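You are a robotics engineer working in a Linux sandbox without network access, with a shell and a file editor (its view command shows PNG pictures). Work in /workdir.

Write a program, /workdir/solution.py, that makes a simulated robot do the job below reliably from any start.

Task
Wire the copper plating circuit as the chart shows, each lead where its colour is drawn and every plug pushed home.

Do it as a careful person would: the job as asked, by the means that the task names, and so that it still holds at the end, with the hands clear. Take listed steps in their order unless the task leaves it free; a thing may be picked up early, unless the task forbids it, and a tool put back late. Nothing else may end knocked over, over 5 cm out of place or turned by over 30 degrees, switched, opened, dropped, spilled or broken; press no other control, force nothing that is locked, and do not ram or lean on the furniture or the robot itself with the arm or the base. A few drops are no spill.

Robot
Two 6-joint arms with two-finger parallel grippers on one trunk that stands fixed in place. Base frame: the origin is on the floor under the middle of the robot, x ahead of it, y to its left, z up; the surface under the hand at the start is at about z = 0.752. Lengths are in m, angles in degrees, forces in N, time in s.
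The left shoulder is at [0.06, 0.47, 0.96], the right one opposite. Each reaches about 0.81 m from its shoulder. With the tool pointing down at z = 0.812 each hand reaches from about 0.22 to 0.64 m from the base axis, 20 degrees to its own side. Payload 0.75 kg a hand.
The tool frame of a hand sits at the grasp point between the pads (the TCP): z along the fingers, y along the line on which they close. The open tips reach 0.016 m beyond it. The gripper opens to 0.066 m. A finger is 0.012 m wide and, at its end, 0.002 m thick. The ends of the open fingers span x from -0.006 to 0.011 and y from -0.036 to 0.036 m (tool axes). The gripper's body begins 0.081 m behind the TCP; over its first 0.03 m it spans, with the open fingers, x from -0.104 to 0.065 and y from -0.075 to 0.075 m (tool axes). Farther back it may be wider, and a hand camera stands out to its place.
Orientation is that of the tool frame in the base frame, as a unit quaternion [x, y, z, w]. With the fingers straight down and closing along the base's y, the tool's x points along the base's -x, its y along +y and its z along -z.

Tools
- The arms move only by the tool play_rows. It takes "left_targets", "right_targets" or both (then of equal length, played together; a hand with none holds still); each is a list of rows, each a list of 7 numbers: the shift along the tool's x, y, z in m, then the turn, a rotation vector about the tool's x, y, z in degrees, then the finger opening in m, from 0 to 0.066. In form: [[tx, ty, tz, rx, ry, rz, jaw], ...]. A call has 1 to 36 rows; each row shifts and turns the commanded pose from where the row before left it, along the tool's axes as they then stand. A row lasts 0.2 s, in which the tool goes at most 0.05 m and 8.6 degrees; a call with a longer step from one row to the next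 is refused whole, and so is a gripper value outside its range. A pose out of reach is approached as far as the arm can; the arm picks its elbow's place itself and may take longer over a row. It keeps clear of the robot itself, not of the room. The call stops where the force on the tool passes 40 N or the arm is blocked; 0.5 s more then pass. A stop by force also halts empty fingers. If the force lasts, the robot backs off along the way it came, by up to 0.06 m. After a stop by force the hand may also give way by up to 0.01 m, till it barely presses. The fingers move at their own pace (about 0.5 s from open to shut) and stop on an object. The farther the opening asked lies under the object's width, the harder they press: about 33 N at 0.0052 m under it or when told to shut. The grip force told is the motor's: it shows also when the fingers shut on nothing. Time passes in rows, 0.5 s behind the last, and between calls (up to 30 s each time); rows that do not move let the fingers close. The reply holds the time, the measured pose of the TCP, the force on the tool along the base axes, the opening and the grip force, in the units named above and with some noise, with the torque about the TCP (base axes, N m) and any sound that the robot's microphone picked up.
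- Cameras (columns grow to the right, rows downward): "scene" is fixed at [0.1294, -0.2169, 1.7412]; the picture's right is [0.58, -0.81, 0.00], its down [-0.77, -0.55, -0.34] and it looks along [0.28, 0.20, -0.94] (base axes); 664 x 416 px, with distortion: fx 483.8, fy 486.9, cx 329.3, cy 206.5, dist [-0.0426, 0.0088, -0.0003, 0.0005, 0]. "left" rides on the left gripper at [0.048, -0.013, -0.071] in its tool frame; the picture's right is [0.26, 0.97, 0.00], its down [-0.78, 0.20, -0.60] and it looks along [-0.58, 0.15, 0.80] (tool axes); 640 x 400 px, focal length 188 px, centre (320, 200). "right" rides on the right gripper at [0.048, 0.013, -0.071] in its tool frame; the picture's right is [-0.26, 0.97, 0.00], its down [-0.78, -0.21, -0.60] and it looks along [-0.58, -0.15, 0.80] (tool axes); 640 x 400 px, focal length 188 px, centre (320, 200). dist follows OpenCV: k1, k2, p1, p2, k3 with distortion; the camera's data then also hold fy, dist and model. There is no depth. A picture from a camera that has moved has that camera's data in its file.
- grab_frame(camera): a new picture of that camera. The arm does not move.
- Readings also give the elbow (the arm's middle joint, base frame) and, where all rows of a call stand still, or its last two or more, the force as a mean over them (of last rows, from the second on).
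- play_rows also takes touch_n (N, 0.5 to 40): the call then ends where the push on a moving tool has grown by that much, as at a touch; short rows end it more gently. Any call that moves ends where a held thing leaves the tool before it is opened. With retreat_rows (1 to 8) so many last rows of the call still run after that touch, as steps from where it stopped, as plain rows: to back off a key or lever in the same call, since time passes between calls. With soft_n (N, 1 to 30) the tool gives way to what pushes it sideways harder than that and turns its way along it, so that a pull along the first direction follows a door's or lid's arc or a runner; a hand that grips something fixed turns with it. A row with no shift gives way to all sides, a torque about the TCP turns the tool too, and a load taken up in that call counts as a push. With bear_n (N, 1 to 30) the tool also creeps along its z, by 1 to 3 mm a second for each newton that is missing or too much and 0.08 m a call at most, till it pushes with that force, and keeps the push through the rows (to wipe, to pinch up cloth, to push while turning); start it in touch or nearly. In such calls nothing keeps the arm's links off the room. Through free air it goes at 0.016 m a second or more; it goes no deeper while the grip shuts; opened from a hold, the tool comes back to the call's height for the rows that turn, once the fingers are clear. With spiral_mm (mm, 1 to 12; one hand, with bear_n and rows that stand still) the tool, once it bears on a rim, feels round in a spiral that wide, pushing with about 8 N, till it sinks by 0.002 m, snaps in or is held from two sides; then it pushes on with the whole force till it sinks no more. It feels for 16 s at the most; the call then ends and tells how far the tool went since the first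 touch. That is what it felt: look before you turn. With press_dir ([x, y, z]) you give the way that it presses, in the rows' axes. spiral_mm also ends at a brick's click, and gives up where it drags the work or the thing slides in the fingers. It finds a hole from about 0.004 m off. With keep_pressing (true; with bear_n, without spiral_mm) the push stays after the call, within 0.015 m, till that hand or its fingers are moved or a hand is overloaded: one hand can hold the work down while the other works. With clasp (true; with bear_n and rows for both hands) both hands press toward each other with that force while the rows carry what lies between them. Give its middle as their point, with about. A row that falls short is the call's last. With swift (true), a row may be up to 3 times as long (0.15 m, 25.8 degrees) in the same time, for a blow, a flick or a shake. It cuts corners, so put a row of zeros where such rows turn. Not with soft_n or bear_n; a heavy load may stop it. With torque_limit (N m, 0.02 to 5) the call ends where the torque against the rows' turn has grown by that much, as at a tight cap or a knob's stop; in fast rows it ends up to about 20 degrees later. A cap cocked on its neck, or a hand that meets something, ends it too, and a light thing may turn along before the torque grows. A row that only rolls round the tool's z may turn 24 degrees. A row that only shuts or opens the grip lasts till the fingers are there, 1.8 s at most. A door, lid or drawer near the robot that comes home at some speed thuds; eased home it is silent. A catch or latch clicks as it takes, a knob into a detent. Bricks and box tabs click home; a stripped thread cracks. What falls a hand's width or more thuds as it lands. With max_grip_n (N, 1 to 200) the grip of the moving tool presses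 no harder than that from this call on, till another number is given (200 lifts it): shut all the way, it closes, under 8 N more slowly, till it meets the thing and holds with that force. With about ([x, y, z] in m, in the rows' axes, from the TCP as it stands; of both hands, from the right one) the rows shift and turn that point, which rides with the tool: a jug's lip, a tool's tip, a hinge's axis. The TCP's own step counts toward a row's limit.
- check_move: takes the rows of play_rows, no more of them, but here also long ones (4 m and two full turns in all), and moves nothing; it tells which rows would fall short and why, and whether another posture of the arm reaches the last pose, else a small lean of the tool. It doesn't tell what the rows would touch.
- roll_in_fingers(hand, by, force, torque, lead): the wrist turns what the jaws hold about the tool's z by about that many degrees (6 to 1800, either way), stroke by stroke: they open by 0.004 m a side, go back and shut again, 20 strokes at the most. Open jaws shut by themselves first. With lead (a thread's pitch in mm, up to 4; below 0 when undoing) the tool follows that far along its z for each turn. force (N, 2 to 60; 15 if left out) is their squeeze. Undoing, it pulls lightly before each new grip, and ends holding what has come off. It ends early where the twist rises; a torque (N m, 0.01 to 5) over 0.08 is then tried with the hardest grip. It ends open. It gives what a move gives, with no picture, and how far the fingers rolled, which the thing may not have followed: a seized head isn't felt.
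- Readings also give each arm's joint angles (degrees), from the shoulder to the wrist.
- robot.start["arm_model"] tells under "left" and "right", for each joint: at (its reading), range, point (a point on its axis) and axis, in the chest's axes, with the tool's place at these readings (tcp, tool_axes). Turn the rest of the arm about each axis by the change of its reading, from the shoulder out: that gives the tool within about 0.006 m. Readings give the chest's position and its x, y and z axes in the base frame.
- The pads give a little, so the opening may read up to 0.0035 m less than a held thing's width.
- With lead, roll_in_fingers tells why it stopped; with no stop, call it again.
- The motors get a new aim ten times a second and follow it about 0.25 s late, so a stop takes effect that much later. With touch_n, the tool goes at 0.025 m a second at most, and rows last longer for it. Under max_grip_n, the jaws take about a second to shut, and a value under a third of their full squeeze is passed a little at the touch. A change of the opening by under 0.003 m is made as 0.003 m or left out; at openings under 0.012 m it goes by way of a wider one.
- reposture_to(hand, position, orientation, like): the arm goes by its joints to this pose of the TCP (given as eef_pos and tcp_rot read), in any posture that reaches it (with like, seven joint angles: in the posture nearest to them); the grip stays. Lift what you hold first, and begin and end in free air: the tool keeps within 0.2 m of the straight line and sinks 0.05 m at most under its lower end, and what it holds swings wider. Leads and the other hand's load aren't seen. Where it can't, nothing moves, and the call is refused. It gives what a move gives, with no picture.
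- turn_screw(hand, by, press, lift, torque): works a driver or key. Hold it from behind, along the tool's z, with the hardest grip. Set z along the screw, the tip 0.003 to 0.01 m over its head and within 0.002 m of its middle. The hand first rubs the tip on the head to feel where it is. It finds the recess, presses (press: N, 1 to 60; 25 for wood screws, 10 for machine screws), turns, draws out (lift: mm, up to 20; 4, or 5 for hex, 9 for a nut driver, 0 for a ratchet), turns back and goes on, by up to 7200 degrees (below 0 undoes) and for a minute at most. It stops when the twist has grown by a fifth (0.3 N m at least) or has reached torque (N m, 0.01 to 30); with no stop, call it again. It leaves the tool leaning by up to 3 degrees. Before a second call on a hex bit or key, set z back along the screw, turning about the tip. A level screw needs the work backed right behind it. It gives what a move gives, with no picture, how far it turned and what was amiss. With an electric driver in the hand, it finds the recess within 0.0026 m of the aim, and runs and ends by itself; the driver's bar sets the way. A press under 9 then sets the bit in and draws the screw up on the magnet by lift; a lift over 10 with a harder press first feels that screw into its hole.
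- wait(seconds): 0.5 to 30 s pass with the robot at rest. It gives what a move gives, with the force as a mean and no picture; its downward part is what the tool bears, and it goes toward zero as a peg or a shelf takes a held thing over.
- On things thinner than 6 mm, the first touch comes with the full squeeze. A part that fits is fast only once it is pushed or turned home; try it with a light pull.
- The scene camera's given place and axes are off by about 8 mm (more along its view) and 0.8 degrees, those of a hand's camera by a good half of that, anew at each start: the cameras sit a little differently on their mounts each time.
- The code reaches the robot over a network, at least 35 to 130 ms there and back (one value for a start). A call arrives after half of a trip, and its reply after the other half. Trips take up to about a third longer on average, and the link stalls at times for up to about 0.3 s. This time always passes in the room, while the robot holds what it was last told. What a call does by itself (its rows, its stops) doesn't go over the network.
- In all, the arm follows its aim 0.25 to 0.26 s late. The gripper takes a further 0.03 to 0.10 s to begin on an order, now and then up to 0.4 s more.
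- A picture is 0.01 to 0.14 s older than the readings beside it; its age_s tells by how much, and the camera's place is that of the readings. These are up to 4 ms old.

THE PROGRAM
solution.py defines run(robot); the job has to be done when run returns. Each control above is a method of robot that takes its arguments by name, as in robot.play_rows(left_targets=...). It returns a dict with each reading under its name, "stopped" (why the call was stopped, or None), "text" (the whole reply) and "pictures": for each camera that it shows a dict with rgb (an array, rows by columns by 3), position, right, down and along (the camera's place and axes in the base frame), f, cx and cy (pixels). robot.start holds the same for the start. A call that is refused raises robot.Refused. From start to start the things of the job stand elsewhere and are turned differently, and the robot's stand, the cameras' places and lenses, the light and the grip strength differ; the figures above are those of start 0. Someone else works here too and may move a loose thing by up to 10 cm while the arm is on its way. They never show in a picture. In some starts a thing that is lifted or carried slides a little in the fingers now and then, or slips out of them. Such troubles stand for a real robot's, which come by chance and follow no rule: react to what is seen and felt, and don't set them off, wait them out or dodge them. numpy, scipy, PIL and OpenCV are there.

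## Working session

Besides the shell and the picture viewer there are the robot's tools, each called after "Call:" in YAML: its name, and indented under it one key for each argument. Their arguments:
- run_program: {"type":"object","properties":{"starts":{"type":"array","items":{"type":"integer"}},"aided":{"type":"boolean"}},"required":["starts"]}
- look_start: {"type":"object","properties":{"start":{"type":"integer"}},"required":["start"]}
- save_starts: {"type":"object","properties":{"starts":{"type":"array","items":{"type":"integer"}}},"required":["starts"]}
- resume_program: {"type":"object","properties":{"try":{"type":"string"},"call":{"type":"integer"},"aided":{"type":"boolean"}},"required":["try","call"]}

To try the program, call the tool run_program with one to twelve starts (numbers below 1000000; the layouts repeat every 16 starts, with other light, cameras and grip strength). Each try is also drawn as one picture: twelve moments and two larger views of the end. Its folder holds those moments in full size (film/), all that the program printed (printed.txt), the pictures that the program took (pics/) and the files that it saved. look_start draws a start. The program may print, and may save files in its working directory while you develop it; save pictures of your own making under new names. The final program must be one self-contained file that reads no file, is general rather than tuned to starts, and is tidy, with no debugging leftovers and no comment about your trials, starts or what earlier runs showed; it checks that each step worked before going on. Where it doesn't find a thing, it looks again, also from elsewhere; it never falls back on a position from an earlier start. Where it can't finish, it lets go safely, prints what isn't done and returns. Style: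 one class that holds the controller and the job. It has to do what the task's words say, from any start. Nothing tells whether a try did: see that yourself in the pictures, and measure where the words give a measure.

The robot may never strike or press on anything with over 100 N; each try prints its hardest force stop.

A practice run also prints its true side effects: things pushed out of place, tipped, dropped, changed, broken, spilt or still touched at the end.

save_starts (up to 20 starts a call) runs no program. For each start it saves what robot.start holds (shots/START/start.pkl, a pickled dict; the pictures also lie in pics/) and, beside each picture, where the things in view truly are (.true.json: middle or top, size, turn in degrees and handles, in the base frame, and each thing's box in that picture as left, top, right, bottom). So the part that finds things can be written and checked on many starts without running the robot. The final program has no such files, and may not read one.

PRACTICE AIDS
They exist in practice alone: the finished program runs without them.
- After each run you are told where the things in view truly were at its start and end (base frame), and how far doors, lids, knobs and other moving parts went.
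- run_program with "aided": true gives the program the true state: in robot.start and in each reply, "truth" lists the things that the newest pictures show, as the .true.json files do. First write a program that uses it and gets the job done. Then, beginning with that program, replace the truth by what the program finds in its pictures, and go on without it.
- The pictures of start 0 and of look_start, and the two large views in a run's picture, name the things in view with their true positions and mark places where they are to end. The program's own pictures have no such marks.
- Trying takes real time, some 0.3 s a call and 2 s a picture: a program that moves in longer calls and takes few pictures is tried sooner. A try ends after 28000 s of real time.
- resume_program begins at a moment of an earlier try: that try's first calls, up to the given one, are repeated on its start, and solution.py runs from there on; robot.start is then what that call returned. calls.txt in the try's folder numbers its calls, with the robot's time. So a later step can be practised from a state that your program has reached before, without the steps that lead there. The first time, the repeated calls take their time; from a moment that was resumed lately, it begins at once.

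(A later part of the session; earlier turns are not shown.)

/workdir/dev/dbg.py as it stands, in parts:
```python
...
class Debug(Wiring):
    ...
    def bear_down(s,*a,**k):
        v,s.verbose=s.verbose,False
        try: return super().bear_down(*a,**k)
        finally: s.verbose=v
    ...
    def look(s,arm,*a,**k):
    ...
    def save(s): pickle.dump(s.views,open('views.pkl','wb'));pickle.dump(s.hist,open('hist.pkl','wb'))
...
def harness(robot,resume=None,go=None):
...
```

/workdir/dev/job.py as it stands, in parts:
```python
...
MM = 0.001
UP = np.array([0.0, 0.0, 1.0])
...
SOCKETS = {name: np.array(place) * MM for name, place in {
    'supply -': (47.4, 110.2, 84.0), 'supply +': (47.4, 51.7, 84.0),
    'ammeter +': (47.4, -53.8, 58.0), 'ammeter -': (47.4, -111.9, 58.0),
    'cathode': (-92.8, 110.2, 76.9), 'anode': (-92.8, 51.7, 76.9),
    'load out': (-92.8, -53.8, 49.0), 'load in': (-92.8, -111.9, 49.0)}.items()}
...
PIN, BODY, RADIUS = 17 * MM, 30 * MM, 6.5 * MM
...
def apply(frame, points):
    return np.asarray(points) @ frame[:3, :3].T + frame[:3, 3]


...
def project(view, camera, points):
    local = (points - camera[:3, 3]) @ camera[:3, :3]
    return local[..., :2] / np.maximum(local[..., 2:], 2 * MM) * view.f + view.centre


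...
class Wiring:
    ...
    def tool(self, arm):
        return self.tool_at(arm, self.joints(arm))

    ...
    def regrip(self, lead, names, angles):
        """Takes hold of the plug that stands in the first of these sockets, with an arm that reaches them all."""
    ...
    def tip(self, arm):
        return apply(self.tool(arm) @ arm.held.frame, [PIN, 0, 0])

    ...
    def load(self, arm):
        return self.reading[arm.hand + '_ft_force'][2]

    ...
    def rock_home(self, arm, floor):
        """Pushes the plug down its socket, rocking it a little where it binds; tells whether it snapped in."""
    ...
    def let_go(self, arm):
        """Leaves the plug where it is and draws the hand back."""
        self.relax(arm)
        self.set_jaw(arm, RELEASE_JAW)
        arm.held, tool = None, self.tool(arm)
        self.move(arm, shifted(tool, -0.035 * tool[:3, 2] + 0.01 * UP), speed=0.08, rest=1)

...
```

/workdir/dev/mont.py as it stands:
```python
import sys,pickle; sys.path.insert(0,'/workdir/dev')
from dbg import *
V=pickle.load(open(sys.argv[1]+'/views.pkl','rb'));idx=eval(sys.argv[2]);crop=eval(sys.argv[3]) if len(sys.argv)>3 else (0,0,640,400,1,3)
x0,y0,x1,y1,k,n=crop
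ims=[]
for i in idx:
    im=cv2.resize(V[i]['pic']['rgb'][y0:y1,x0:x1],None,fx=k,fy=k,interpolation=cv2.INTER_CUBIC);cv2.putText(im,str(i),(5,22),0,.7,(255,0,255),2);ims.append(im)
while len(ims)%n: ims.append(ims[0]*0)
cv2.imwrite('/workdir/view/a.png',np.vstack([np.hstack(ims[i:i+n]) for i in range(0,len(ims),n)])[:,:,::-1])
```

```bash
cd /workdir; awk '/CHECKPOINT blue 310/,/CHECKPOINT blue 420/' runs/019_start158/log.txt | cut -c1-420 | sed -n '14,200p' | cut -c1-380 | grep -v "^  \* hover" | head -120
```

```text
#318 left 3 t 426.6 at [-64.6 270.7  30.1] lag [ 0.2 -0.5 -0.5 -0.3 -0.   0.5] F [0.2, -0.5, 1.4] w 0.023 0.0   
#319 left 2 t 427.6 at [-63.8 270.4  23.5] lag [ 0.1 -0.7 -0.2 -0.   0.1  0.1] F [-0.3, 1.1, 1.8] w 0.023 0.0   
#320 left 2 t 428.6 at [-64.1 268.8  19.2] lag [ 0.1 -0.9 -0.1 -0.1  0.   0.2] F [-0.8, 1.1, 1.5] w 0.023 0.0   
#321 look 68 left False None
       truth blu [-64.5 282.    7. ] yaw 99 tilt 90 ; tool pitch 12.3 
  * aside [-0.2]
#322 left 4 t 430.4 at [-64.5 269.1  18.6] lag [ 0.1 -0.8 -0.1 -0.1  0.1  0.4] F [-1.2, 1.0, 1.3] w 0.0121 33.0 {'max_grip_n': 200}  
  * expected blue [19.9 -0.  17.3] ang 77.5 lean -0.0 q 0.00
#323 left 4 t 431.8 at [-62.6 267.3  82.9] lag [ 0.2  1.6 -0.2  0.   0.3 -0.3] F [0.4, 0.0, -3.2] w 0.0121 33.0   
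#324 look 69 left False None
       truth blu [-63.5 279.   71. ] yaw 99 tilt 90 ; tool pitch 12.0 held centre [-64.3 278.8  70.2]
  * held blue [20.1 -0.2 16.2] ang 78.5 lean -0.3 q 0.50  0.50 0.49
#325 left 17 t 436.5 at [-35.8 293.9  71.5] lag [ 0.2 -0.7 -0.6 -0.3  0.5  0.7] F [0.2, -1.0, 1.3] w 0.0121 33.2   
#326 left 6 t 438.3 at [-35.4 293.3  18.9] lag [ 0.3 -0.7 -0.8 -0.4  0.3  0.2] F [0.9, -0.9, 2.3] w 0.0121 33.1   
#327 left 4 t 440.1 at [-37.4 293.2  17. ] lag [ 0.1 -0.4 -0.8 -0.3  0.5  0.2] F [-3.2, 2.4, 1.4] w 0.0209 0.1 {'max_grip_n': 200}  
#328 left 6 t 441.9 at [-33.5 292.2  16.5] lag [-0.2 -0.5 -0.3 -0.   0.2 -0.1] F [-6.2, 3.8, 1.9] w 0.0209 0.1   
#329 look 70 left False None
       truth blu [-53.5 296.    7. ] yaw 150 tilt 90 ; tool pitch 37.1 
  * aside [15.6]
#330 left 4 t 443.5 at [-33.3 291.7  17. ] lag [-0.1 -0.4 -0.5 -0.3  0.3  0.1] F [-0.8, 0.3, 4.7] w 0.0124 33.0 {'max_grip_n': 200}  
  * expected blue [17.2  0.  28. ] ang 53.3 lean 0.0 q 0.00
#331 left 4 t 445.2 at [-31.7 291.5  69.1] lag [0. 0. 0. 0. 0. 0.] F [4.1, -2.4, 0.3] w 0.0 26.4  stopped in row 3 (left hand): the held thing left the tool; the commanded pose is now the measured one ['stopped in row 3 (left hand): the held thing left the tool; the commanded pose is now the measured one']
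blue lead: the left arm was stopped: stopped in row 3 (left hand): the held thing left the tool; the commanded pose is now the measured one
#332 left 2 t 446.2 at [-31.9 291.7  69.4] lag [ 0.   0.5  0.  -0.   0.1  0. ] F [-1.9, 1.3, -1.2] w 0.0 25.6   
#333 left 4 t 447.8 at [-31.6 291.4  69.9] lag [ 0.   0.6 -0.2 -0.1  0.3 -0.1] F [-3.3, 1.2, -1.2] w 0.028 0.0 {'max_grip_n': 200}  
#334 left 4 t 449.3 at [-11.1 295.2 108.9] lag [-0.2 -0.2  0.5 -0.2 -0.1  0.1] F [-5.5, 3.5, -1.6] w 0.028 0.0   
#335 left 3 t 450.5 at [-10.1 295.2 150.2] lag [-0.1  1.4  0.9  0.2 -0.7 -0.2] F [1.0, -0.5, -2.1] w 0.028 0.0   
CHECKPOINT blue 335
#336 left 5 t 452.1 at [-21.9 260.1 169.8] lag [-0.1 -1.   0.2 -0.   0.  -0.6] F [0.3, 0.2, 2.3] w 0.066 0.1   
#337 look 71 left True q 0.63 n 132 s 0.2 [-0.2  0.1  0.5] [-0.   0.  -0.1]
       truth  ; tool pitch 19.9 
  * seen blue [-75.2 299.4   6.3] yaw -37.1 pitch 0.2 q 0.59 sh 1.00 like 0.96 0 0.00
#338 left 9 t 454.9 at [-52.8 283.1  85.8] lag [ 0.2 -0.6 -0.6 -0.   0.2 -0.3] F [0.2, -0.1, 0.7] w 0.034 0.1   
#339 look 72 left False None
       truth blu [-65.5 293.    7. ] yaw 144 tilt 90 ; tool pitch 32.9 
#340 left 4 t 456.5 at [-55.9 285.2  38.9] lag [ 0.3 -0.5 -0.7  0.2  0.5 -0.1] F [-0.2, -0.4, 1.6] w 0.034 0.1   
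#341 look 73 left False None
       truth blu [-65.5 293.    7. ] yaw 144 tilt 90 ; tool pitch 33.4 
#342 left 4 t 458.1 at [-56.9 284.4  27.6] lag [ 0.2 -0.5 -0.9  0.2  0.6  0.2] F [1.1, -1.1, 1.8] w 0.023 0.1   
#343 left 2 t 459.2 at [-57.8 285.   17. ] lag [ 0.  -0.5 -0.3  0.1  0.2  0. ] F [0.1, -1.6, 0.4] w 0.023 0.0   
#344 left 2 t 460.2 at [-56.7 283.9  14.3] lag [-0.1 -1.   0.9  0.1 -0.4  0. ] F [-5.3, 5.2, 2.5] w 0.023 0.0   
#345 look 74 left False None
       truth blu [-65.5 293.    7. ] yaw 144 tilt 90 ; tool pitch 32.7 
  * aside [0.7]
#346 left 4 t 462.0 at [-56.4 283.8  14.2] lag [-0.1 -0.9  0.8  0.1 -0.4  0. ] F [-4.4, 3.6, 1.4] w 0.0122 33.0 {'max_grip_n': 200}  
  * expected blue [16.3  0.  20.7] ang 57.4 lean -0.0 q 0.00
#347 left 4 t 463.4 at [-55.7 284.   77.2] lag [0.1 1.7 0.1 0.  0.1 0.2] F [-0.3, -0.5, -3.4] w 0.0122 32.7   
#348 look 75 left False None
       truth blu [-65.5 292.   70. ] yaw 146 tilt 91 ; tool pitch 32.8 held centre [-66.5 292.   68.5]
  * held blue [16.6 -0.1 21.5] ang 59.1 lean -1.2 q 0.43  0.43 0.44
#349 left 22 t 469.2 at [-100.8   56.6  161.3] lag [ 0.2 -0.3 -0.4  0.4  0.7 -0. ] F [-0.3, -1.6, 1.0] w 0.0121 33.2   
#350 look 76 left True q 0.41 n 403 s 0.8 [ 0.1  0.1 -0.9] [0.2 0.  0.1]
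       truth blu [-92.5  54.  146. ] yaw 110 tilt 2 ; tool pitch 59.2 held centre [-92.3  53.3 147.3]
  * held blue [17.2 -0.  20.1] ang 62.2 lean -0.3 q 0.40  0.40 0.41
#351 left 5 t 471.7 at [-101.1   57.   140.7] lag [-0.1  1.6 -0.4 -0.3  0.7  0.5] F [0.8, -6.7, -2.6] w 0.0121 33.3   
#352 look 77 left True q 0.34 n 462 s 0.1 [ 0.4  0.1 -0.1] [ 0.  0. -0.]
       truth blu [-92.5  53.  126. ] yaw 104 tilt 2 ; tool pitch 62.0 held centre [-92.6  52.8 127.6]
  * held blue [17.1  0.1 20.2] ang 62.2 lean -0.1 q 0.41  0.41 0.42
#353 left 3 t 473.8 at [-101.4   56.9  127.8] lag [-0.2 -0.3 -0.5 -0.1  0.9  0.7] F [0.1, -0.6, 2.2] w 0.0121 33.0   
#354 look 78 left True q 0.33 n 483 s 0.7 [ 0.3  0.9 -0.6] [0.1 0.  0. ]
       truth blu [-92.5  53.  114. ] yaw 105 tilt 2 ; tool pitch 62.0 held centre [-93.2  52.9 115.3]
  * held blue [17.1 -0.1 20.1] ang 62.6 lean -0.4 q 0.40  0.40 0.40
#355 left 1 t 475.6 at [-100.    59.2  121. ] lag [ 0.2 -0.3 -0.7 -0.6  0.2  1.1] F [0.4, 0.7, 2.2] w 0.0121 32.6   
#356 left 1 t 476.6 at [-102.    58.7  119.4] lag [ 0.2 -0.5 -0.4 -0.2  0.6  0.4] F [0.2, -1.2, 2.3] w 0.0121 32.8   
  * peck [-1.   0.5  0. ] [-0.3  2.3  1. ] lag [ 0.2 -0.5 -0.4 -0.2  0.6  0.4] F [0.2, -1.2, 2.3] 0.0121
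  * press [-0.5  2.   0.5] [ 0.2 -0.5  0. ] lag [ 0.2 -0.6 -0.3  0.5  0.8 -0. ] F [-0.1, -0.2, 3.5] 0.0121
  * press [-0.4  1.7  0.4] [ 0.3 -0.7 -0.3] lag [ 0.2 -0.9 -0.1  1.2  0.9 -0.1] F [0.7, 3.5, 8.1] 0.0121
  * pecked [-0.4  1.7  0.4]
#359 left 3 t 479.5 at [-103.1   57.8  129.5] lag [ 0.2  1.8 -0.1  0.2  0.2  0.1] F [1.2, -3.5, -3.9] w 0.0121 32.3   
#360 left 1 t 480.3 at [-101.8   55.9  122.9] lag [ 0.2 -0.3  0.2  0.7  0.  -0.1] F [-0.1, 5.5, 2.0] w 0.0121 32.2   
#361 left 1 t 481.2 at [-102.1   57.1  119.4] lag [ 0.2 -0.3 -0.5 -0.1  0.5  0.7] F [0.4, 2.3, 1.4] w 0.0121 33.5   
  * peck [-1.  0.  0.] [-0.6  0.7  1. ] lag [ 0.2 -0.3 -0.5 -0.1  0.5  0.7] F [0.4, 2.3, 1.4] 0.0121
  * press [-1.2  0.8 -0.6] [0.  0.1 0.3] lag [ 0.2 -0.4 -0.5  0.2  0.5  0.2] F [0.9, -2.1, 2.0] 0.0121
  * press [-1.4  0.4 -1.4] [-0.2  0.   0.1] lag [ 0.1 -0.7 -0.3  0.6  0.6 -0.1] F [0.8, -1.1, 2.3] 0.0121
  * press [-1.4  0.3 -1.7] [-0.1  0.   0. ] lag [ 0.1 -0.9 -0.3  0.7  0.6 -0.2] F [0.8, 1.8, 4.3] 0.0121
  * press [-1.3  0.2 -2.3] [ 0.2 -0.1 -0. ] lag [ 0.1 -1.1 -0.5  0.6  0.7  0.2] F [0.8, 0.5, 5.2] 0.0121
  * press [-1.5  0.  -4.6] [ 0.1 -0.  -0.1] lag [ 0.1 -1.1 -0.6  1.   0.7 -0.2] F [2.2, -1.9, 5.6] 0.0121
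  * pecked [-1.5  0.  -4.6]
  * press [-1.4  0.1 -5.3] [ 0.1 -0.1 -0.1] lag [ 0.1 -1.4 -0.8  1.2  0.8 -0.1] F [2.1, -5.2, 7.0] 0.0121
  * press [-1.6  0.1 -8.4] [-0.2  0.   0. ] lag [ 0.1 -1.6 -0.9  1.8  0.9 -0.9] F [4.8, -8.1, 8.2] 0.0121
  * press [-1.8  0.4 -9.8] [ 0.2  0.2 -0.2] lag [ 0.1 -2.2 -0.9  1.5  0.6 -0.2] F [4.5, -4.8, 10.8] 0.0121
  * press [-1.6  0.2 -9.9] [ 0.  -0.1 -0.3] lag [ 0.2 -2.8 -0.8  2.   0.6 -0.4] F [3.5, -4.6, 16.2] 0.0121
  * press [ -1.5   0.2 -10. ] [ 1.2  0.3 -0.2] lag [ 0.1 -2.8 -0.7  2.5  0.7 -0.6] F [0.5, 1.0, 16.4] 0.0121
  * press [ -1.3  -0.1 -10.3] [ 0.4 -0.6  0.5] lag [ 0.1 -2.7 -1.4  0.7  0.6  0.8] F [-1.2, -0.1, 17.3] 0.0121
  * press [ -1.   -0.5 -10.2] [-0.  -1.  -0.2] lag [-0.1 -2.5 -1.4  1.9  1.3  0.4] F [0.8, -5.1, 18.4] 0.0121
  * press [ -1.5   0.  -10.8] [-0.3  1.1 -0.1] lag [-0.1 -2.5 -1.2  2.8  1.4 -0.5] F [4.0, -6.3, 17.0] 0.0121
  * press [ -1.1  -0.1 -11.6] [-1.4  0.4  0.2] lag [ 0.2 -3.1 -1.4  1.9  0.5 -0.3] F [2.4, -7.3, 16.9] 0.0121
  * press [ -1.1   0.2 -11.6] [ 0.4 -0.5 -0.5] lag [ 0.4 -3.7 -1.1  2.9  0.2 -0.7] F [5.1, -6.8, 18.0] 0.0122
  * press [ -1.7   0.7 -11.7] [ 1.6  0.3 -0. ] lag [ 0.2 -4.1 -1.   3.8  0.7 -1.4] F [5.2, -5.4, 21.0] 0.0122
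  * press [ -1.4  -0.  -12. ] [-0.3 -0.7  0.4] lag [ 0.2 -4.2 -1.8  2.2  0.6  0.2] F [4.6, -12.5, 21.2] 0.0122
  * press [ -1.2  -0.5 -11.9] [-0.5 -0.8  0.1] lag [-0.1 -4.1 -2.2  2.9  1.8  0.4] F [3.7, -12.5, 28.5] 0.0121
  * press [ -1.9   0.4 -15.7] [ 0.1  2.  -0.3] lag [ 0.  -3.7 -1.7  3.6  1.2 -0.5] F [7.3, -13.1, 18.2] 0.0122
#382 left 1 t 498.6 at [-102.8   57.1  101.5] lag [-0.   0.   0.   0.1  0.1  0.2] F [0.5, 0.0, 5.4] w 0.0121 32.2   
blue lead: the left arm was stopped: out of reach
#383 left 2 t 499.6 at [-102.8   57.   101.5] lag [ 0.   0.5  0.1  0.5  0.  -0.4] F [1.5, -2.8, 3.5] w 0.0121 32.8   
#384 left 4 t 501.7 at [-102.8   57.1  101.3] lag [ 0.   0.6  0.1  0.2  0.  -0.1] F [0.3, 1.1, 0.6] w 0.0281 0.0 {'max_grip_n': 200}  
#385 left 4 t 503.1 at [-130.7   75.7  116.5] lag [ 0.1  2.6 -0.   0.1 -0.3 -0.2] F [1.2, -5.7, -3.4] w 0.0281 0.0   
#386 left 3 t 504.3 at [-132.1   77.7  148.9] lag [-0.   2.8  0.8  0.5 -0.1 -0.9] F [0.5, -0.2, -3.1] w 0.0281 0.0   
CHECKPOINT blue 386
#387 left 21 t 509.2 at [-102.6  360.5  279.9] lag [-0.3  1.8  0.   0.4 -0.2 -0.5] F [2.7, -4.5, 0.0] w 0.0281 0.1   
#388 right 25 t 514.9 at [-124.4   55.1  181.9] lag [-0.2  0.1 -0.2  0.4  0.8 -0.1] F [-1.2, -4.9, 0.9] w 0.0338 0.1   
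#389 look 79 right True q 0.52 n 528 s 0.7 [ 0.3  0.5 -0.8] [ 0.2  0.  -0. ]
       truth  ; tool pitch 40.2 
  * standing blue [-93.5  51.5  78.5] yaw 6.5 pitch -89.6 q 0.64 sh 1.00 like 0.00 gap 1.6
#390 right 4 t 516.7 at [-115.7   53.4  137.9] lag [-0.2 -0.1 -1.   0.7  0.5 -0.5] F [-0.2, 1.3, 2.6] w 0.0338 0.0   
#391 look 80 right True q 0.48 n 458 s 0.6 [ 0.2  0.2 -1. ] [ 0.1 -0.1  0.1]
       truth blu [-92.5  52.   88. ] yaw 105 tilt 1 ; tool pitch 39.6 
  * standing blue [-93.8  51.5  78.7] yaw 5.2 pitch -89.0 q 0.55 sh 1.00 like 0.00 gap 1.8
#392 right 5 t 518.7 at [-100.    49.7  102.1] lag [ 0.1 -0.3 -0.8  0.8  0.6 -0.6] F [0.6, 1.5, 2.3] w 0.0338 0.0   
#393 right 2 t 519.7 at [-99.7  50.2 101.9] lag [-0.1  2.2 -0.5  0.6  0.4 -0.4] F [-0.8, 0.4, -2.0] w 0.0338 0.1   
  * aside [1.4]
#394 right 4 t 521.3 at [-99.6  50.8 102.2] lag [-0.   2.2 -0.6  0.4  0.4  0.2] F [1.3, 2.5, -2.3] w 0.0128 33.4 {'max_grip_n': 200}  
  * expected blue [10.3  0.  21.5] ang 40.7 lean 0.0 q 0.00
  * press [ -1.2  -1.  -14.8] [-0.1  0.  -0. ] lag [-0.   1.7 -0.9  0.3  0.6  0. ] F [2.8, 4.3, 0.1] 0.0128
  * press [ -1.1  -1.  -14.7] [-0.1  0.1  0.2] lag [-0.1  1.  -1.1  0.1  0.5 -0.3] F [1.2, 2.4, 3.6] 0.0128
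  * press [ -0.9  -1.1 -14.7] [-0.  -0.   0.1] lag [-0.1  0.5 -1.3 -0.3  0.6 -0.2] F [1.5, 2.9, 5.2] 0.0128
  * press [ -0.9  -1.2 -14.7] [ 0.1 -0.   0. ] lag [-0.2 -0.1 -1.4 -0.7  0.6 -0. ] F [3.5, 6.2, 7.6] 0.0128
  * press [ -0.8  -1.3 -14.7] [ 0.1 -0.  -0.1] lag [-0.2 -0.7 -1.6 -1.   0.6  0.1] F [2.7, 6.2, 12.0] 0.0128
  * press [ -0.9  -1.  -14.8] [0.4 0.7 0.3] lag [-0.1 -1.2 -1.9 -1.7  0.9  0.2] F [3.9, 5.9, 17.7] 0.0127
  * press [ -0.9  -0.7 -14.8] [ 1.1 -0.1  0.1] lag [-0.6 -1.5 -1.7 -0.8 -0.1 -0.7] F [5.3, 8.1, 15.8] 0.0127
```

```bash
cd /workdir; cat > solution.py <<'E'
import sys
sys.path.insert(0, '/workdir/dev')
from dbg import *
def go(c):
    lead=c.leads[3];arm=c.regrip(lead,['supply -'],(40,47,54))
    print(c.rock_home(arm,SOCKETS['supply -'][2]-2*PIN));c.look(arm)
    print([t for t in c.robot.truth if 'plug' in t['name'] and 'black' in t['name']])
    line=c.tool(arm)
    for i in range(5):
        c.bear_down(arm,line,np.clip(28-c.load(arm),-2,4)*1.5*MM,0)
    c.look(arm)
    c.let_go(arm);c.look(arm)
    print([t for t in c.robot.truth if 'plug' in t['name'] and 'black' in t['name']])
def run(robot):
    harness(robot,('019_start150',400),go)
E
```

```text
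(no output)
```

Call:
resume_program:
  try: "019_start150"
  call: 400
  aided: true

```text
start 150: the program ran to its end; ended at 522 s after 25 calls; force stops 0; side effects: none; picture: runs/020_start150/film.png
truly, at the start (base frame, m): red test lead middle [0.539, 0.125, 0.742]; red banana plug middle [0.399, 0.15, 0.747], turned -95.0 degrees; red banana plug middle [0.395, 0.107, 0.747], turned -95.0 degrees; yellow test lead middle [0.488, -0.326, 0.743]; yellow banana plug middle [0.343, -0.309, 0.747], turned -88.0 degrees; yellow banana plug middle [0.345, -0.352, 0.747], turned -88.0 degrees; blue test lead middle [0.474, 0.188, 0.742]; blue banana plug middle [0.344, 0.222, 0.747], turned -114.0 degrees; blue banana plug middle [0.327, 0.181, 0.747], turned -114.0 degrees; black test lead middle [0.618, -0.45, 0.743]; black banana plug middle [0.491, -0.38, 0.747], turned -110.0 degrees; black banana plug middle [0.476, -0.421, 0.747], turned -110.0 degrees; centrifuge rotor middle [0.385, -0.575, 0.761], turned -90.0 degrees; centrifuge lid middle [0.605, -0.575, 0.777], turned -90.0 degrees
truly, at the end (base frame, m): red test lead middle [0.543, -0.047, 0.84]; red banana plug middle [0.515, -0.152, 0.81], turned -115.0 degrees; red banana plug middle [0.515, -0.048, 0.836], turned 19.0 degrees; yellow test lead middle [0.5, -0.248, 0.805]; yellow banana plug middle [0.515, -0.21, 0.81], turned -89.0 degrees; yellow banana plug middle [0.376, -0.21, 0.8], turned -5.0 degrees; blue test lead middle [0.414, -0.133, 0.841]; blue banana plug middle [0.376, -0.048, 0.828], turned -10.0 degrees; blue banana plug middle [0.376, -0.152, 0.801], turned 0.0 degrees; black test lead middle [0.573, -0.16, 0.819]; black banana plug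 middle [0.515, 0.01, 0.838], turned -73.0 degrees; black banana plug middle [0.507, -0.378, 0.748], turned -22.0 degrees; wiring chart middle [0.757, 0.013, 0.873], turned -81.0 degrees; centrifuge rotor middle [0.385, -0.575, 0.761], turned -90.0 degrees; centrifuge lid middle [0.605, -0.575, 0.777], turned -90.0 degrees; bench centrifuge middle [0.495, -0.775, 0.796], turned -90.0 degrees
 home 6, calls 425, clock 522, real 54 []
```

```bash
cd /workdir; cut -c1-420 runs/020_start150/log.txt | tail -32
cat > solution.py <<'E'
import sys
sys.path.insert(0, '/workdir/dev')
from dbg import *
def go(c):
    lead=c.leads[0];arm=c.regrip(lead,['ammeter +','supply +'],(52,45))
    line=c.tool(arm);z0=c.tip(arm)[2];rose=0
    for i in range(26):
        sway = np.sin(2.1 * i) * line[:3, 1] + 0.6 * np.sin(1.2 * i) * np.cross(line[:3, 1], UP)
        z=c.tool(arm)[2,3]
        stride=np.clip(min(10+i,32)+c.load(arm),-2,4)*1.5*MM
        c.bear_down(arm,line,-stride-rose/2,-rose,sway*np.radians(1.5*(i>8)))
        rose=np.clip(c.tool(arm)[2,3]-z,0,5*MM)
        if i%4==3: c.look(arm)
        if c.tip(arm)[2]>z0+0.02: break
    c.look(arm)
def run(robot):
    harness(robot,('019_start152',40),go)
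E
```

```text
#405 look 1 left True q 0.44 n 348 s 0.2 [-0.   0.6  0.4] [-0.  0.  0.]
       truth red [46.5 52.  96. ] yaw 109 tilt 1 | bla [ 46.5 110.   98. ] yaw 18 tilt 1 ; tool pitch 40.2 
  * standing black [ 47.6 109.8  86.8] yaw -98.6 pitch -89.4 q 0.62 sh 1.00 like 0.00 gap 2.8
#406 left 5 t 506.1 at [ 39.8 111.7 109.7] lag [-0.2 -1.   1.1  0.3 -0.3 -0.5] F [-4.9, 6.3, 1.4] w 0.0342 0.1   
#407 left 2 t 507.1 at [ 41.3 112.4 111.9] lag [-0.1 -0.8  0.9 -0.2 -0.2 -0.1] F [-5.9, 7.4, 1.1] w 0.034 0.1   
  * aside [-1.]
#408 left 4 t 508.6 at [ 41.4 111.7 112.2] lag [-0.1 -0.8  0.9 -0.2 -0.4 -0.1] F [-4.9, 4.9, 2.7] w 0.0127 29.9 {'max_grip_n': 200}  
  * expected black [10.8 -0.  23.6] ang 39.6 lean 0.0 q 0.00
  * press [  0.6  -0.2 -13.9] [ 0.2  0.1 -0.2] lag [-0.1 -1.1  0.5 -0.3 -0.3  0.4] F [-3.9, 3.4, 5.4] 0.0127
  * press [  0.7  -0.3 -13.9] [ 0.  -0.  -0.1] lag [-0.1 -1.6  0.4 -0.1 -0.4  0.3] F [-5.4, 4.8, 6.9] 0.0127
  * press [  0.9  -0.4 -13.9] [ 0.1 -0.1  0.2] lag [-0.2 -1.9  0.1  0.3 -0.3 -0.1] F [-3.4, 2.1, 9.9] 0.0127
  * press [  0.9  -0.5 -14.1] [ 0.2 -0.2  0.1] lag [-0.2 -2.1 -0.3  0.6 -0.2 -0.1] F [-3.8, 3.7, 11.5] 0.0125
  * press [  0.8  -0.4 -14.4] [ 0.7  0.7 -0.3] lag [-0.2 -2.8  0.1  0.8 -1.  -0.2] F [-4.1, 5.3, 13.6] 0.0125
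#414 left 1 t 513.2 at [ 41.9 111.2 110.7] lag [-0.1 -2.7 -0.9  0.3 -0.4  0.3] F [1.0, -5.2, 18.5] w 0.0125 30.2   ['heard: snap']
  * press [  1.7  -0.4 -15.3] [ 0.5 -0.8  0.2] lag [-0.1 -2.7 -0.9  0.3 -0.4  0.3] F [1.0, -5.2, 18.5] 0.0125
True
#415 look 2 left True q 0.33 n 285 s 0.2 [-0.1  0.4 -0.3] [-0.1 -0.  -0. ]
       truth red [46.5 52.  96. ] yaw 109 tilt 1 | bla [ 46.5 110.   97. ] yaw 20 tilt 1 ; tool pitch 40.4 held centre [ 48.6 109.6  97.8]
[{'name': 'black banana plug', 'centre': [0.515, 0.01, 0.837], 'size': [0.013, 0.013, 0.057], 'yaw': -70.0, 'tilt': 1, 'foot_top_z': [0.808, 0.866]}]
  * press [  1.8  -0.4 -15.4] [ 0.  -0.2 -0.1] lag [-0.1 -3.1 -1.   0.6 -0.7  0.2] F [0.0, -3.7, 21.6] 0.0125
  * press [  1.9  -0.4 -15.4] [ 0.2 -0.6 -0.1] lag [-0.3 -3.5 -0.9  1.7 -0.8 -0.5] F [3.1, -4.4, 23.5] 0.0125
  * press [  1.8  -0.3 -15.7] [ 0.2 -0.4 -0.4] lag [-0.3 -4.  -0.9  2.  -1.2 -0.4] F [-0.5, 0.5, 24.3] 0.0125
  * press [  1.6  -0.3 -15.7] [ 0.1 -0.3 -0.2] lag [-0.3 -4.4 -1.   2.3 -1.2 -0.5] F [0.7, -1.5, 25.4] 0.0125
  * press [  1.4  -0.3 -16. ] [-0.1  0.  -0. ] lag [-0.2 -4.7 -1.   2.1 -1.4 -0.5] F [0.7, -3.0, 25.4] 0.0125
#421 look 3 left True q 0.32 n 291 s 0.1 [0.  0.4 0.1] [-0.1 -0.   0. ]
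       truth red [46.5 52.  96. ] yaw 109 tilt 1 | bla [ 46.5 110.   96. ] yaw 21 tilt 1 ; tool pitch 40.4 held centre [ 48.6 109.8  96.9]
#422 left 3 t 518.8 at [ 41.6 111.4 110.9] lag [-0.   0.5 -0.  -0.1  0.1  0.1] F [1.5, -2.3, 2.5] w 0.0125 30.0   
#423 left 4 t 520.3 at [ 41.5 111.6 110.7] lag [ 0.   0.4  0.1 -0.   0.  -0.2] F [3.8, -4.5, 0.9] w 0.0285 0.1 {'max_grip_n': 200}  
#424 left 4 t 521.7 at [ 18.5 118.1 145.8] lag [ 0.1  1.8 -0.1  0.2 -0.1  0.1] F [4.8, -6.9, -2.9] w 0.0285 0.0   
#425 look 4 left True q 0.45 n 358 s 0.2 [-0.1  0.3  0.4] [-0.1  0.   0. ]
       truth red [46.5 52.  96. ] yaw 109 tilt 1 | bla [ 46.5 110.   98. ] yaw 17 tilt 0 ; tool pitch 40.2 
[{'name': 'black banana plug', 'centre': [0.515, 0.01, 0.838], 'size': [0.013, 0.013, 0.057], 'yaw': -73.0, 'tilt': 0, 'foot_top_z': [0.809, 0.867]}]
```

Call:
resume_program:
  try: "019_start152"
  call: 40
  aided: true

```text
start 152: the program ran to its end; ended at 78 s after 24 calls; force stops 0; side effects: pl red plug a is still touched; picture: runs/021_start152/film.png
truly, at the start (base frame, m): red test lead middle [0.474, 0.199, 0.742]; red banana plug middle [0.341, 0.243, 0.747], turned -110.0 degrees; red banana plug middle [0.326, 0.202, 0.747], turned -110.0 degrees; yellow test lead middle [0.456, -0.26, 0.743]; yellow banana plug middle [0.326, -0.195, 0.747], turned -108.0 degrees; yellow banana plug middle [0.312, -0.237, 0.747], turned -108.0 degrees; blue test lead middle [0.583, 0.28, 0.743]; blue banana plug middle [0.447, 0.331, 0.747], turned -102.0 degrees; blue banana plug middle [0.438, 0.288, 0.747], turned -102.0 degrees; black test lead middle [0.584, -0.339, 0.742]; black banana plug middle [0.445, -0.329, 0.747], turned -96.0 degrees; black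 banana plug middle [0.44, -0.373, 0.747], turned -96.0 degrees
truly, at the end (base frame, m): red test lead middle [0.507, 0.093, 0.807]; red banana plug middle [0.517, -0.051, 0.813], turned -111.0 degrees; red banana plug middle [0.329, 0.179, 0.747], turned 84.0 degrees; yellow test lead middle [0.456, -0.26, 0.743]; yellow banana plug middle [0.326, -0.195, 0.747], turned -108.0 degrees; yellow banana plug middle [0.312, -0.237, 0.747], turned -108.0 degrees; blue test lead middle [0.583, 0.28, 0.743]; blue banana plug middle [0.447, 0.331, 0.747], turned -102.0 degrees; blue banana plug middle [0.438, 0.288, 0.747], turned -102.0 degrees; black test lead middle [0.584, -0.339, 0.742]; black banana plug middle [0.445, -0.329, 0.747], turned -96.0 degrees; black banana plug middle [0.44, -0.373, 0.747], turned -96.0 degrees; wiring chart middle [0.813, -0.056, 0.873], turned -83.0 degrees; red bottle cap middle [0.565, 0.588, 0.76], turned -90.0 degrees; centrifuge lid middle [0.605, -0.475, 0.777], turned -90.0 degrees; centrifuge rotor middle [0.385, -0.475, 0.761], turned -90.0 degrees
CRASH RuntimeError('the right arm was stopped: stopped in row 1 (right hand): the arm was blocked; the commanded pose is now the measured one') home 1, calls 64, clock 78, real 42 []
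```

```bash
cd /workdir; cut -c1-300 runs/021_start152/log.txt | head -44
```

```text
#41 left 25 t 56.5 at [-103.1  360.5  284.9] lag [ 0.   0.6  0.2 -0.2 -0.7  0.1] F [4.9, -2.1, 1.2] w 0.0281 0.1   
#42 right 19 t 61.0 at [  7.1 -53.4 155.9] lag [-0.2 -0.5  0.1  0.4 -0.1 -0.2] F [-3.7, -5.6, 1.2] w 0.0338 0.0   
#43 look 0 right True q 0.58 n 300 s 0.7 [2.1 0.6 3.3] [-0.5 -0.5 -0.4]
       truth  ; tool pitch 52.5 
  * standing red [ 46.6 -53.8  59.4] yaw 108.9 pitch -89.7 q 0.54 sh 1.00 like 0.00 gap 1.4
#44 right 4 t 62.7 at [ 16.7 -56.4 113.6] lag [ 0.2 -0.4 -0.6  0.1  0.4  0.1] F [0.6, 1.6, 2.3] w 0.0338 0.0   
#45 look 1 right True q 0.45 n 317 s 0.1 [ 0.1 -0.3 -0. ] [-0.1  0.  -0.1]
       truth red [ 46.5 -52.   70. ] yaw -24 tilt 1 ; tool pitch 52.2 
  * standing red [ 46.4 -53.7  58.9] yaw 109.0 pitch -89.5 q 0.58 sh 1.00 like 0.00 gap 0.9
#46 right 5 t 64.7 at [ 38.6 -53.8  83.5] lag [ 0.2 -0.5  0.2  0.3  0.3 -0.3] F [-4.2, -4.4, 2.5] w 0.0338 0.1   
  * aside [-0.6]
#47 right 4 t 66.3 at [ 39.1 -53.8  83. ] lag [ 0.1 -0.4  0.1  0.3  0.3 -0.3] F [-8.3, -7.7, 3.9] w 0.013 33.1 {'max_grip_n': 200}  
  * expected red [14.5 -0.  21.2] ang 51.8 lean -0.0 q 0.00
  * press [ -0.3   0.6 -16.5] [-0.1 -0.   0.1] lag [ 0.1 -0.   0.4  0.4  0.2 -0.4] F [-7.3, -5.8, 4.2] 0.013
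  * press [ -0.5   0.4 -16.5] [-0.1  0.4 -0.2] lag [ 0.   0.5  0.3  1.5  0.3 -1.2] F [-8.6, -8.4, -3.1] 0.013
  * press [ -0.4   0.5 -16.4] [ 0.   0.3 -0.4] lag [ 0.   1.   0.3  2.   0.5 -1.3] F [-9.6, -9.1, -1.7] 0.013
  * press [  0.2   1.  -16.3] [ 0.3  0.  -0.3] lag [ 0.   1.4  0.4  1.9  0.4 -0.8] F [-8.4, -5.5, -4.3] 0.013
#52 look 2 right True q 0.41 n 201 s 0.2 [0.  0.  0.5] [ 0.1 -0.1 -0.1]
       truth red [ 47.5 -52.   70. ] yaw -23 tilt 2 ; tool pitch 51.8 held centre [ 48.  -53.1  70.1]
  * press [  0.4   0.9 -16.4] [ 0.1  0.1 -0.1] lag [-0.1  1.9  0.6  2.   0.3 -0.9] F [-8.5, -7.7, -4.8] 0.013
  * press [  0.5   0.9 -16.2] [-0.  -0.1 -0. ] lag [-0.1  2.4  0.6  2.2  0.3 -1. ] F [-9.7, -9.5, -9.0] 0.013
  * press [  0.7   1.  -15.9] [ 0.1 -0.1 -0.1] lag [-0.1  2.9  0.8  2.2  0.3 -0.8] F [-8.4, -7.8, -9.2] 0.013
  * press [  0.8   0.8 -15.5] [-0.1 -0.1  0.1] lag [-0.2  3.4  0.8  2.3  0.2 -1.1] F [-7.3, -8.4, -11.8] 0.013
#57 look 3 right True q 0.39 n 202 s 0.1 [ 0.1 -0.3  0.2] [ 0.  -0.1  0. ]
       truth red [ 47.5 -52.   70. ] yaw -23 tilt 2 ; tool pitch 52.0 held centre [ 48.3 -53.   70.7]
  * press [  1.    0.7 -15.4] [-0.  -0.1 -0.1] lag [-0.2  3.9  0.9  2.4  0.3 -1. ] F [-8.6, -6.9, -12.3] 0.013
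  * press [  0.9   1.  -15.1] [-0.5 -0.2  0.3] lag [-0.4  4.3  1.3  1.8 -0.3 -0.4] F [-6.3, -6.7, -14.3] 0.013
  * press [  1.    0.7 -14.4] [-0.8  0.1  0.1] lag [-0.2  4.9  1.6  0.6  0.   0.5] F [-4.5, -6.9, -15.9] 0.013
  * press [  1.3   1.2 -13.1] [ 0.  -0.3 -0.5] lag [-0.4  5.6  0.5  3.1  0.5 -1.9] F [-3.1, -1.8, -15.6] 0.013
#62 look 4 right True q 0.43 n 223 s 0.1 [-0.  -0.3  0.3] [-0. -0. -0.]
       truth red [ 47.5 -51.   73. ] yaw -22 tilt 3 ; tool pitch 52.3 held centre [ 48.8 -52.7  73.1]
  * press [  2.1   1.4 -13.2] [ 0.1 -1.  -0.2] lag [-0.1  6.7  0.1  1.7  1.3 -0.9] F [-3.0, -0.5, -12.0] 0.013
#64 right 1 t 78.4 at [ 41.6 -53.3  86.1] lag [0. 0. 0. 0. 0. 0.] F [-1.7, -0.4, -0.8] w 0.013 33.1  stopped in row 1 (right hand): the arm was blocked; the commanded pose is now the measured one ['stops so far: 1', 'stopped in row 1 (right hand): the arm was blocked; the commanded pose is now the m
Traceback (most recent call last):
  File "/workdir/dev/dbg.py", line 79, in harness
    (go or Debug.wire)(c)
    ~~~~~~~~~~~~~~~~~~^^^
  File "solution.py", line 11, in go
    c.bear_down(arm,line,-stride-rose/2,-rose,sway*np.radians(1.5*(i>8)))
    ~~~~~~~~~~~^^^^^^^^^^^^^^^^^^^^^^^^^^^^^^^^^^^^^^^^^^^^^^^^^^^^^^^^^^
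  File "/workdir/dev/dbg.py", line 35, in bear_down
    try: return super().bear_down(*a,**k)
                ~~~~~~~~~~~~~~~~~^^^^^^^^
  File "/workdir/dev/job.py", line 1101, in bear_down
```

```bash
cd /workdir; python3 dev/mont.py runs/019_start150 "[84,85,87,88]" "(200,20,460,260,2.4,2)"
```

```text
(no output)
```

View /workdir/view/a.png

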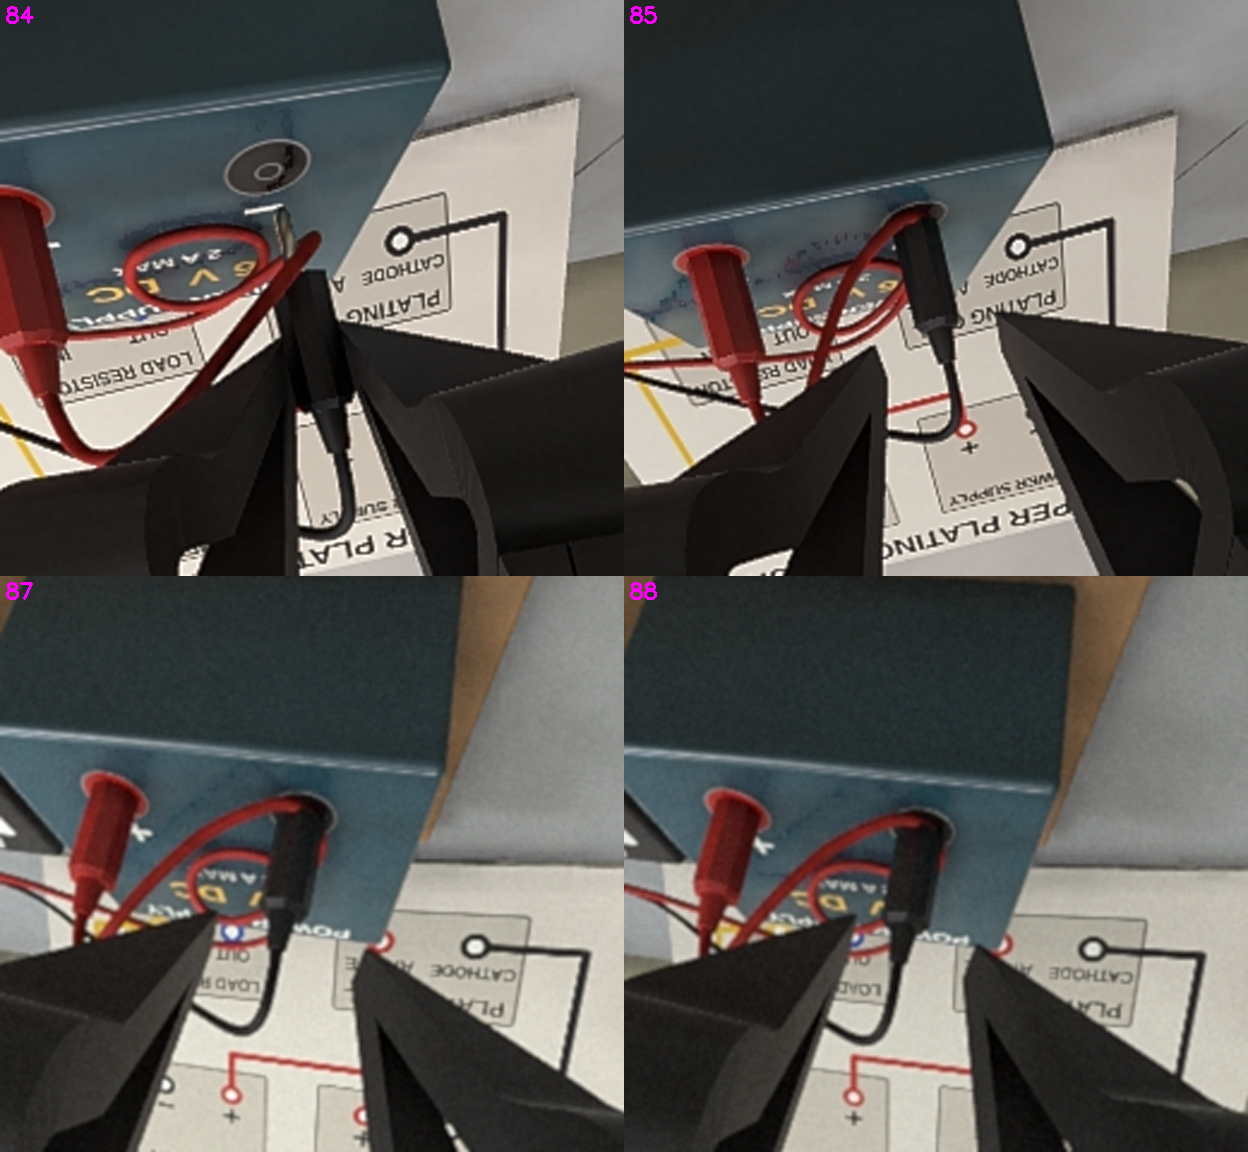

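```bash
cd /workdir; cat > dev/t40.py <<'E'
import sys; sys.path.insert(0,'/workdir/dev')
from dbg import *
from PIL import Image,ImageDraw
tiles=[];items=[]
for run in sorted(glob.glob('runs/01[89]_*')):
    V=pickle.load(open(run+'/views.pkl','rb'));last=None
    for i,d in enumerate(V):
        if not d['held']: continue
        tool=d['camera']@inv(d['mount']);tip=apply(tool@d['held']['frame'],[PIN,0,0])
        name=min(SOCKETS,key=lambda n:norm(SOCKETS[n]-tip));o=tip-SOCKETS[name]
        if norm(o[:2])<.008 and .006<o[2]<.019 and (last is None or last[0]!=name or i-last[1]>3):
            items.append((run,i,name))
        if norm(o[:2])<.008 and .006<o[2]<.019: last=(name,i)
print(len(items));pickle.dump(items,open('dev/t40.pkl','wb'))
for page in range(0,len(items),84):
    im=Image.new('RGB',(12*130,7*140));dr=ImageDraw.Draw(im);cur=None
    for k,(run,i,name) in enumerate(items[page:page+84]):
        if cur!=run: V=pickle.load(open(run+'/views.pkl','rb'));cur=run
        d=V[i];v=SimpleNamespace(f=d['pic']['f'],centre=np.array([d['pic']['cx'],d['pic']['cy']])-.5)
        x,y=project(v,d['camera'],SOCKETS[name]).astype(int)
        im.paste(Image.fromarray(d['pic']['rgb']).crop((x-50,y-35,x+50,y+65)).resize((128,128),Image.BICUBIC),(k%12*130,k//12*140+11))
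        dr.text((k%12*130,k//12*140),'%s/%d %s'%(run[-3:],i,name),fill='white')
    im.save('view/p%d.png'%(page//84))
E
python3 dev/t40.py
```

```text
142
```

View /workdir/view/p0.png

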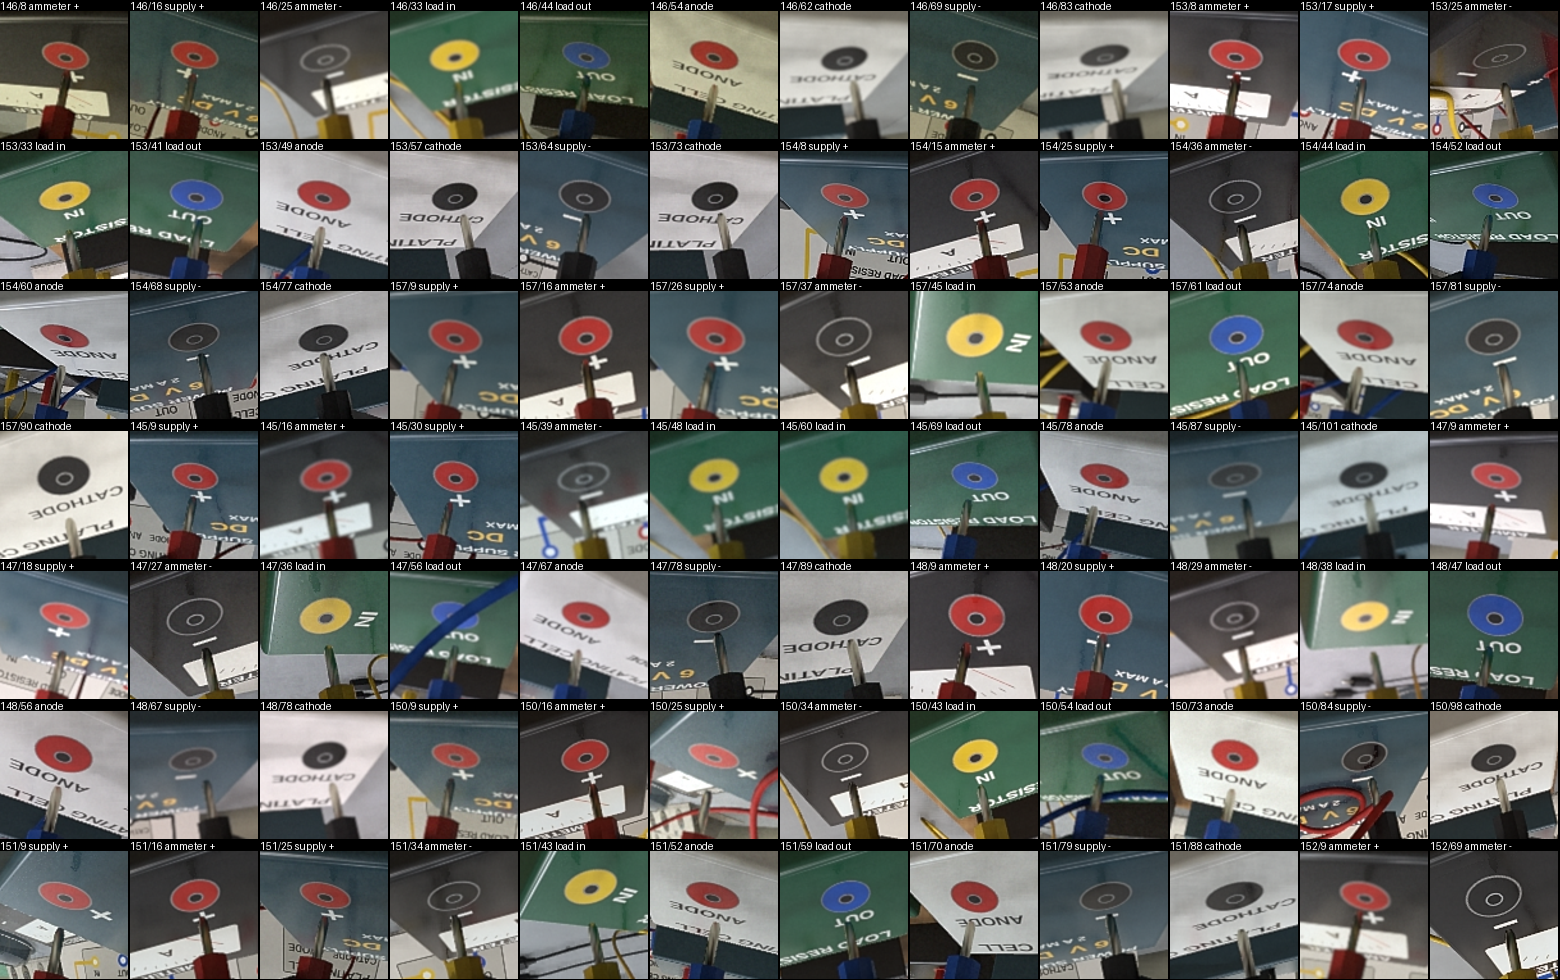

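View /workdir/view/p1.png

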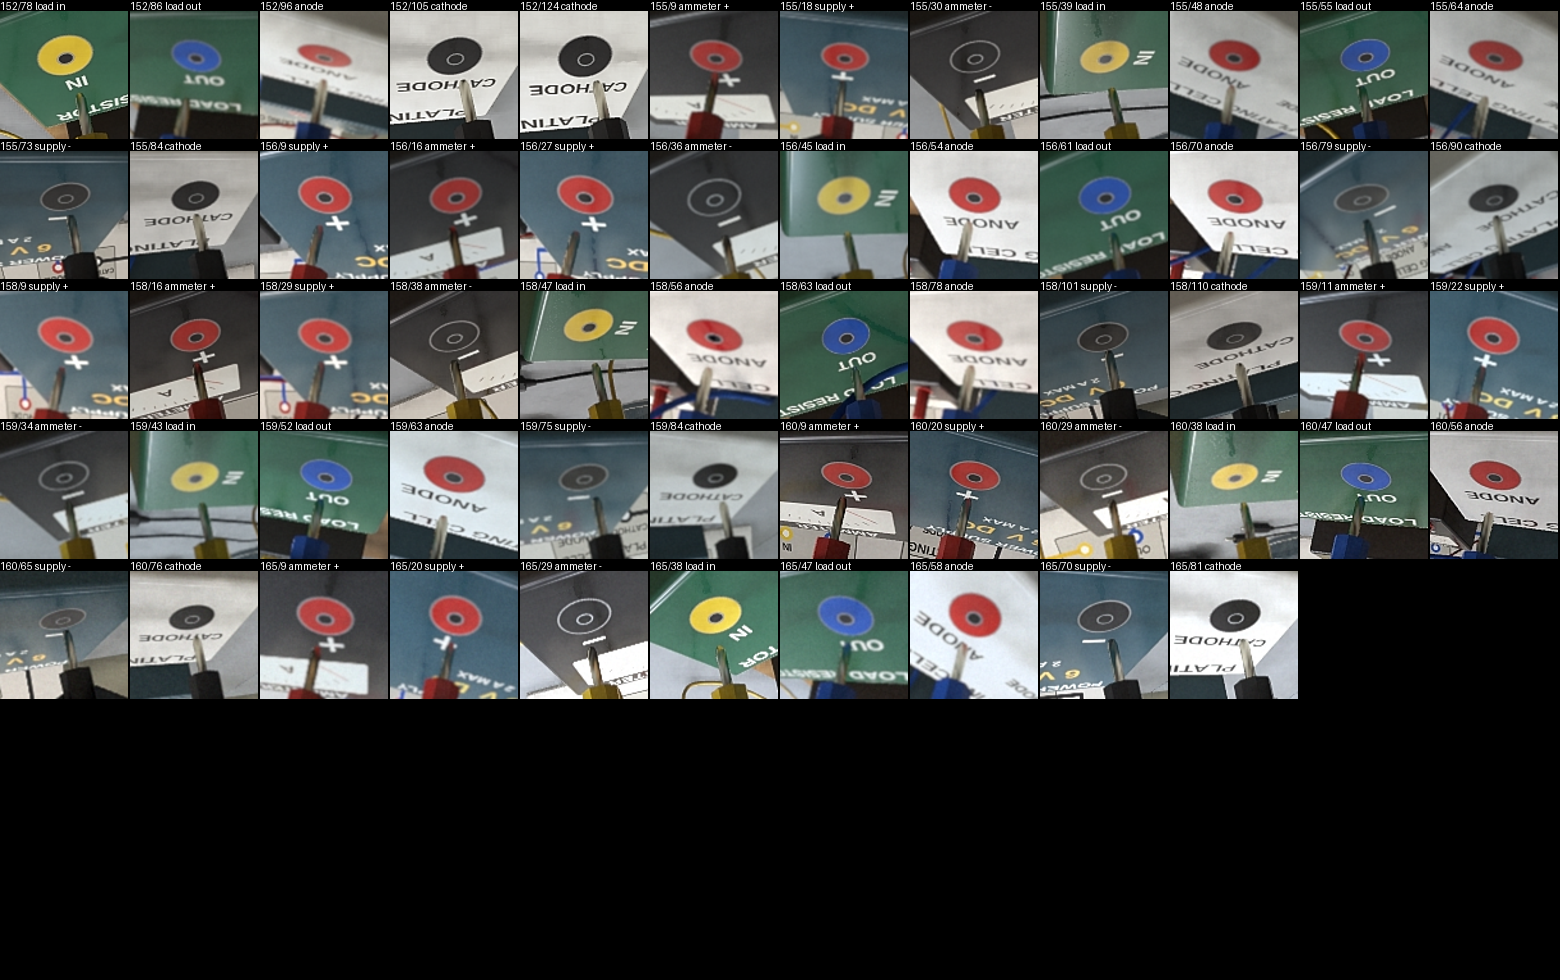

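```bash
cd /workdir; python3 dev/mont.py runs/019_start150 "[52,53,54,55,82,83]" "(180,20,480,260,1.7,3)"; cp view/a.png view/b.png; python3 dev/mont.py runs/019_start159 "[61,62,63,64]" "(180,20,480,260,1.3,4)"; cp view/a.png view/c.png;  python3 dev/mont.py runs/019_start147 "[54,55,56,57]" "(180,20,480,260,1.3,4)"; python3 -c "
from PIL import Image
a=[Image.open('/workdir/view/%s.png'%n) for n in 'bca']
im=Image.new('RGB',(max(i.width for i in a),sum(i.height for i in a)));y=0
for i in a: im.paste(i,(0,y));y+=i.height
im.save('/workdir/view/a.png')"
```

```text
(no output)
```

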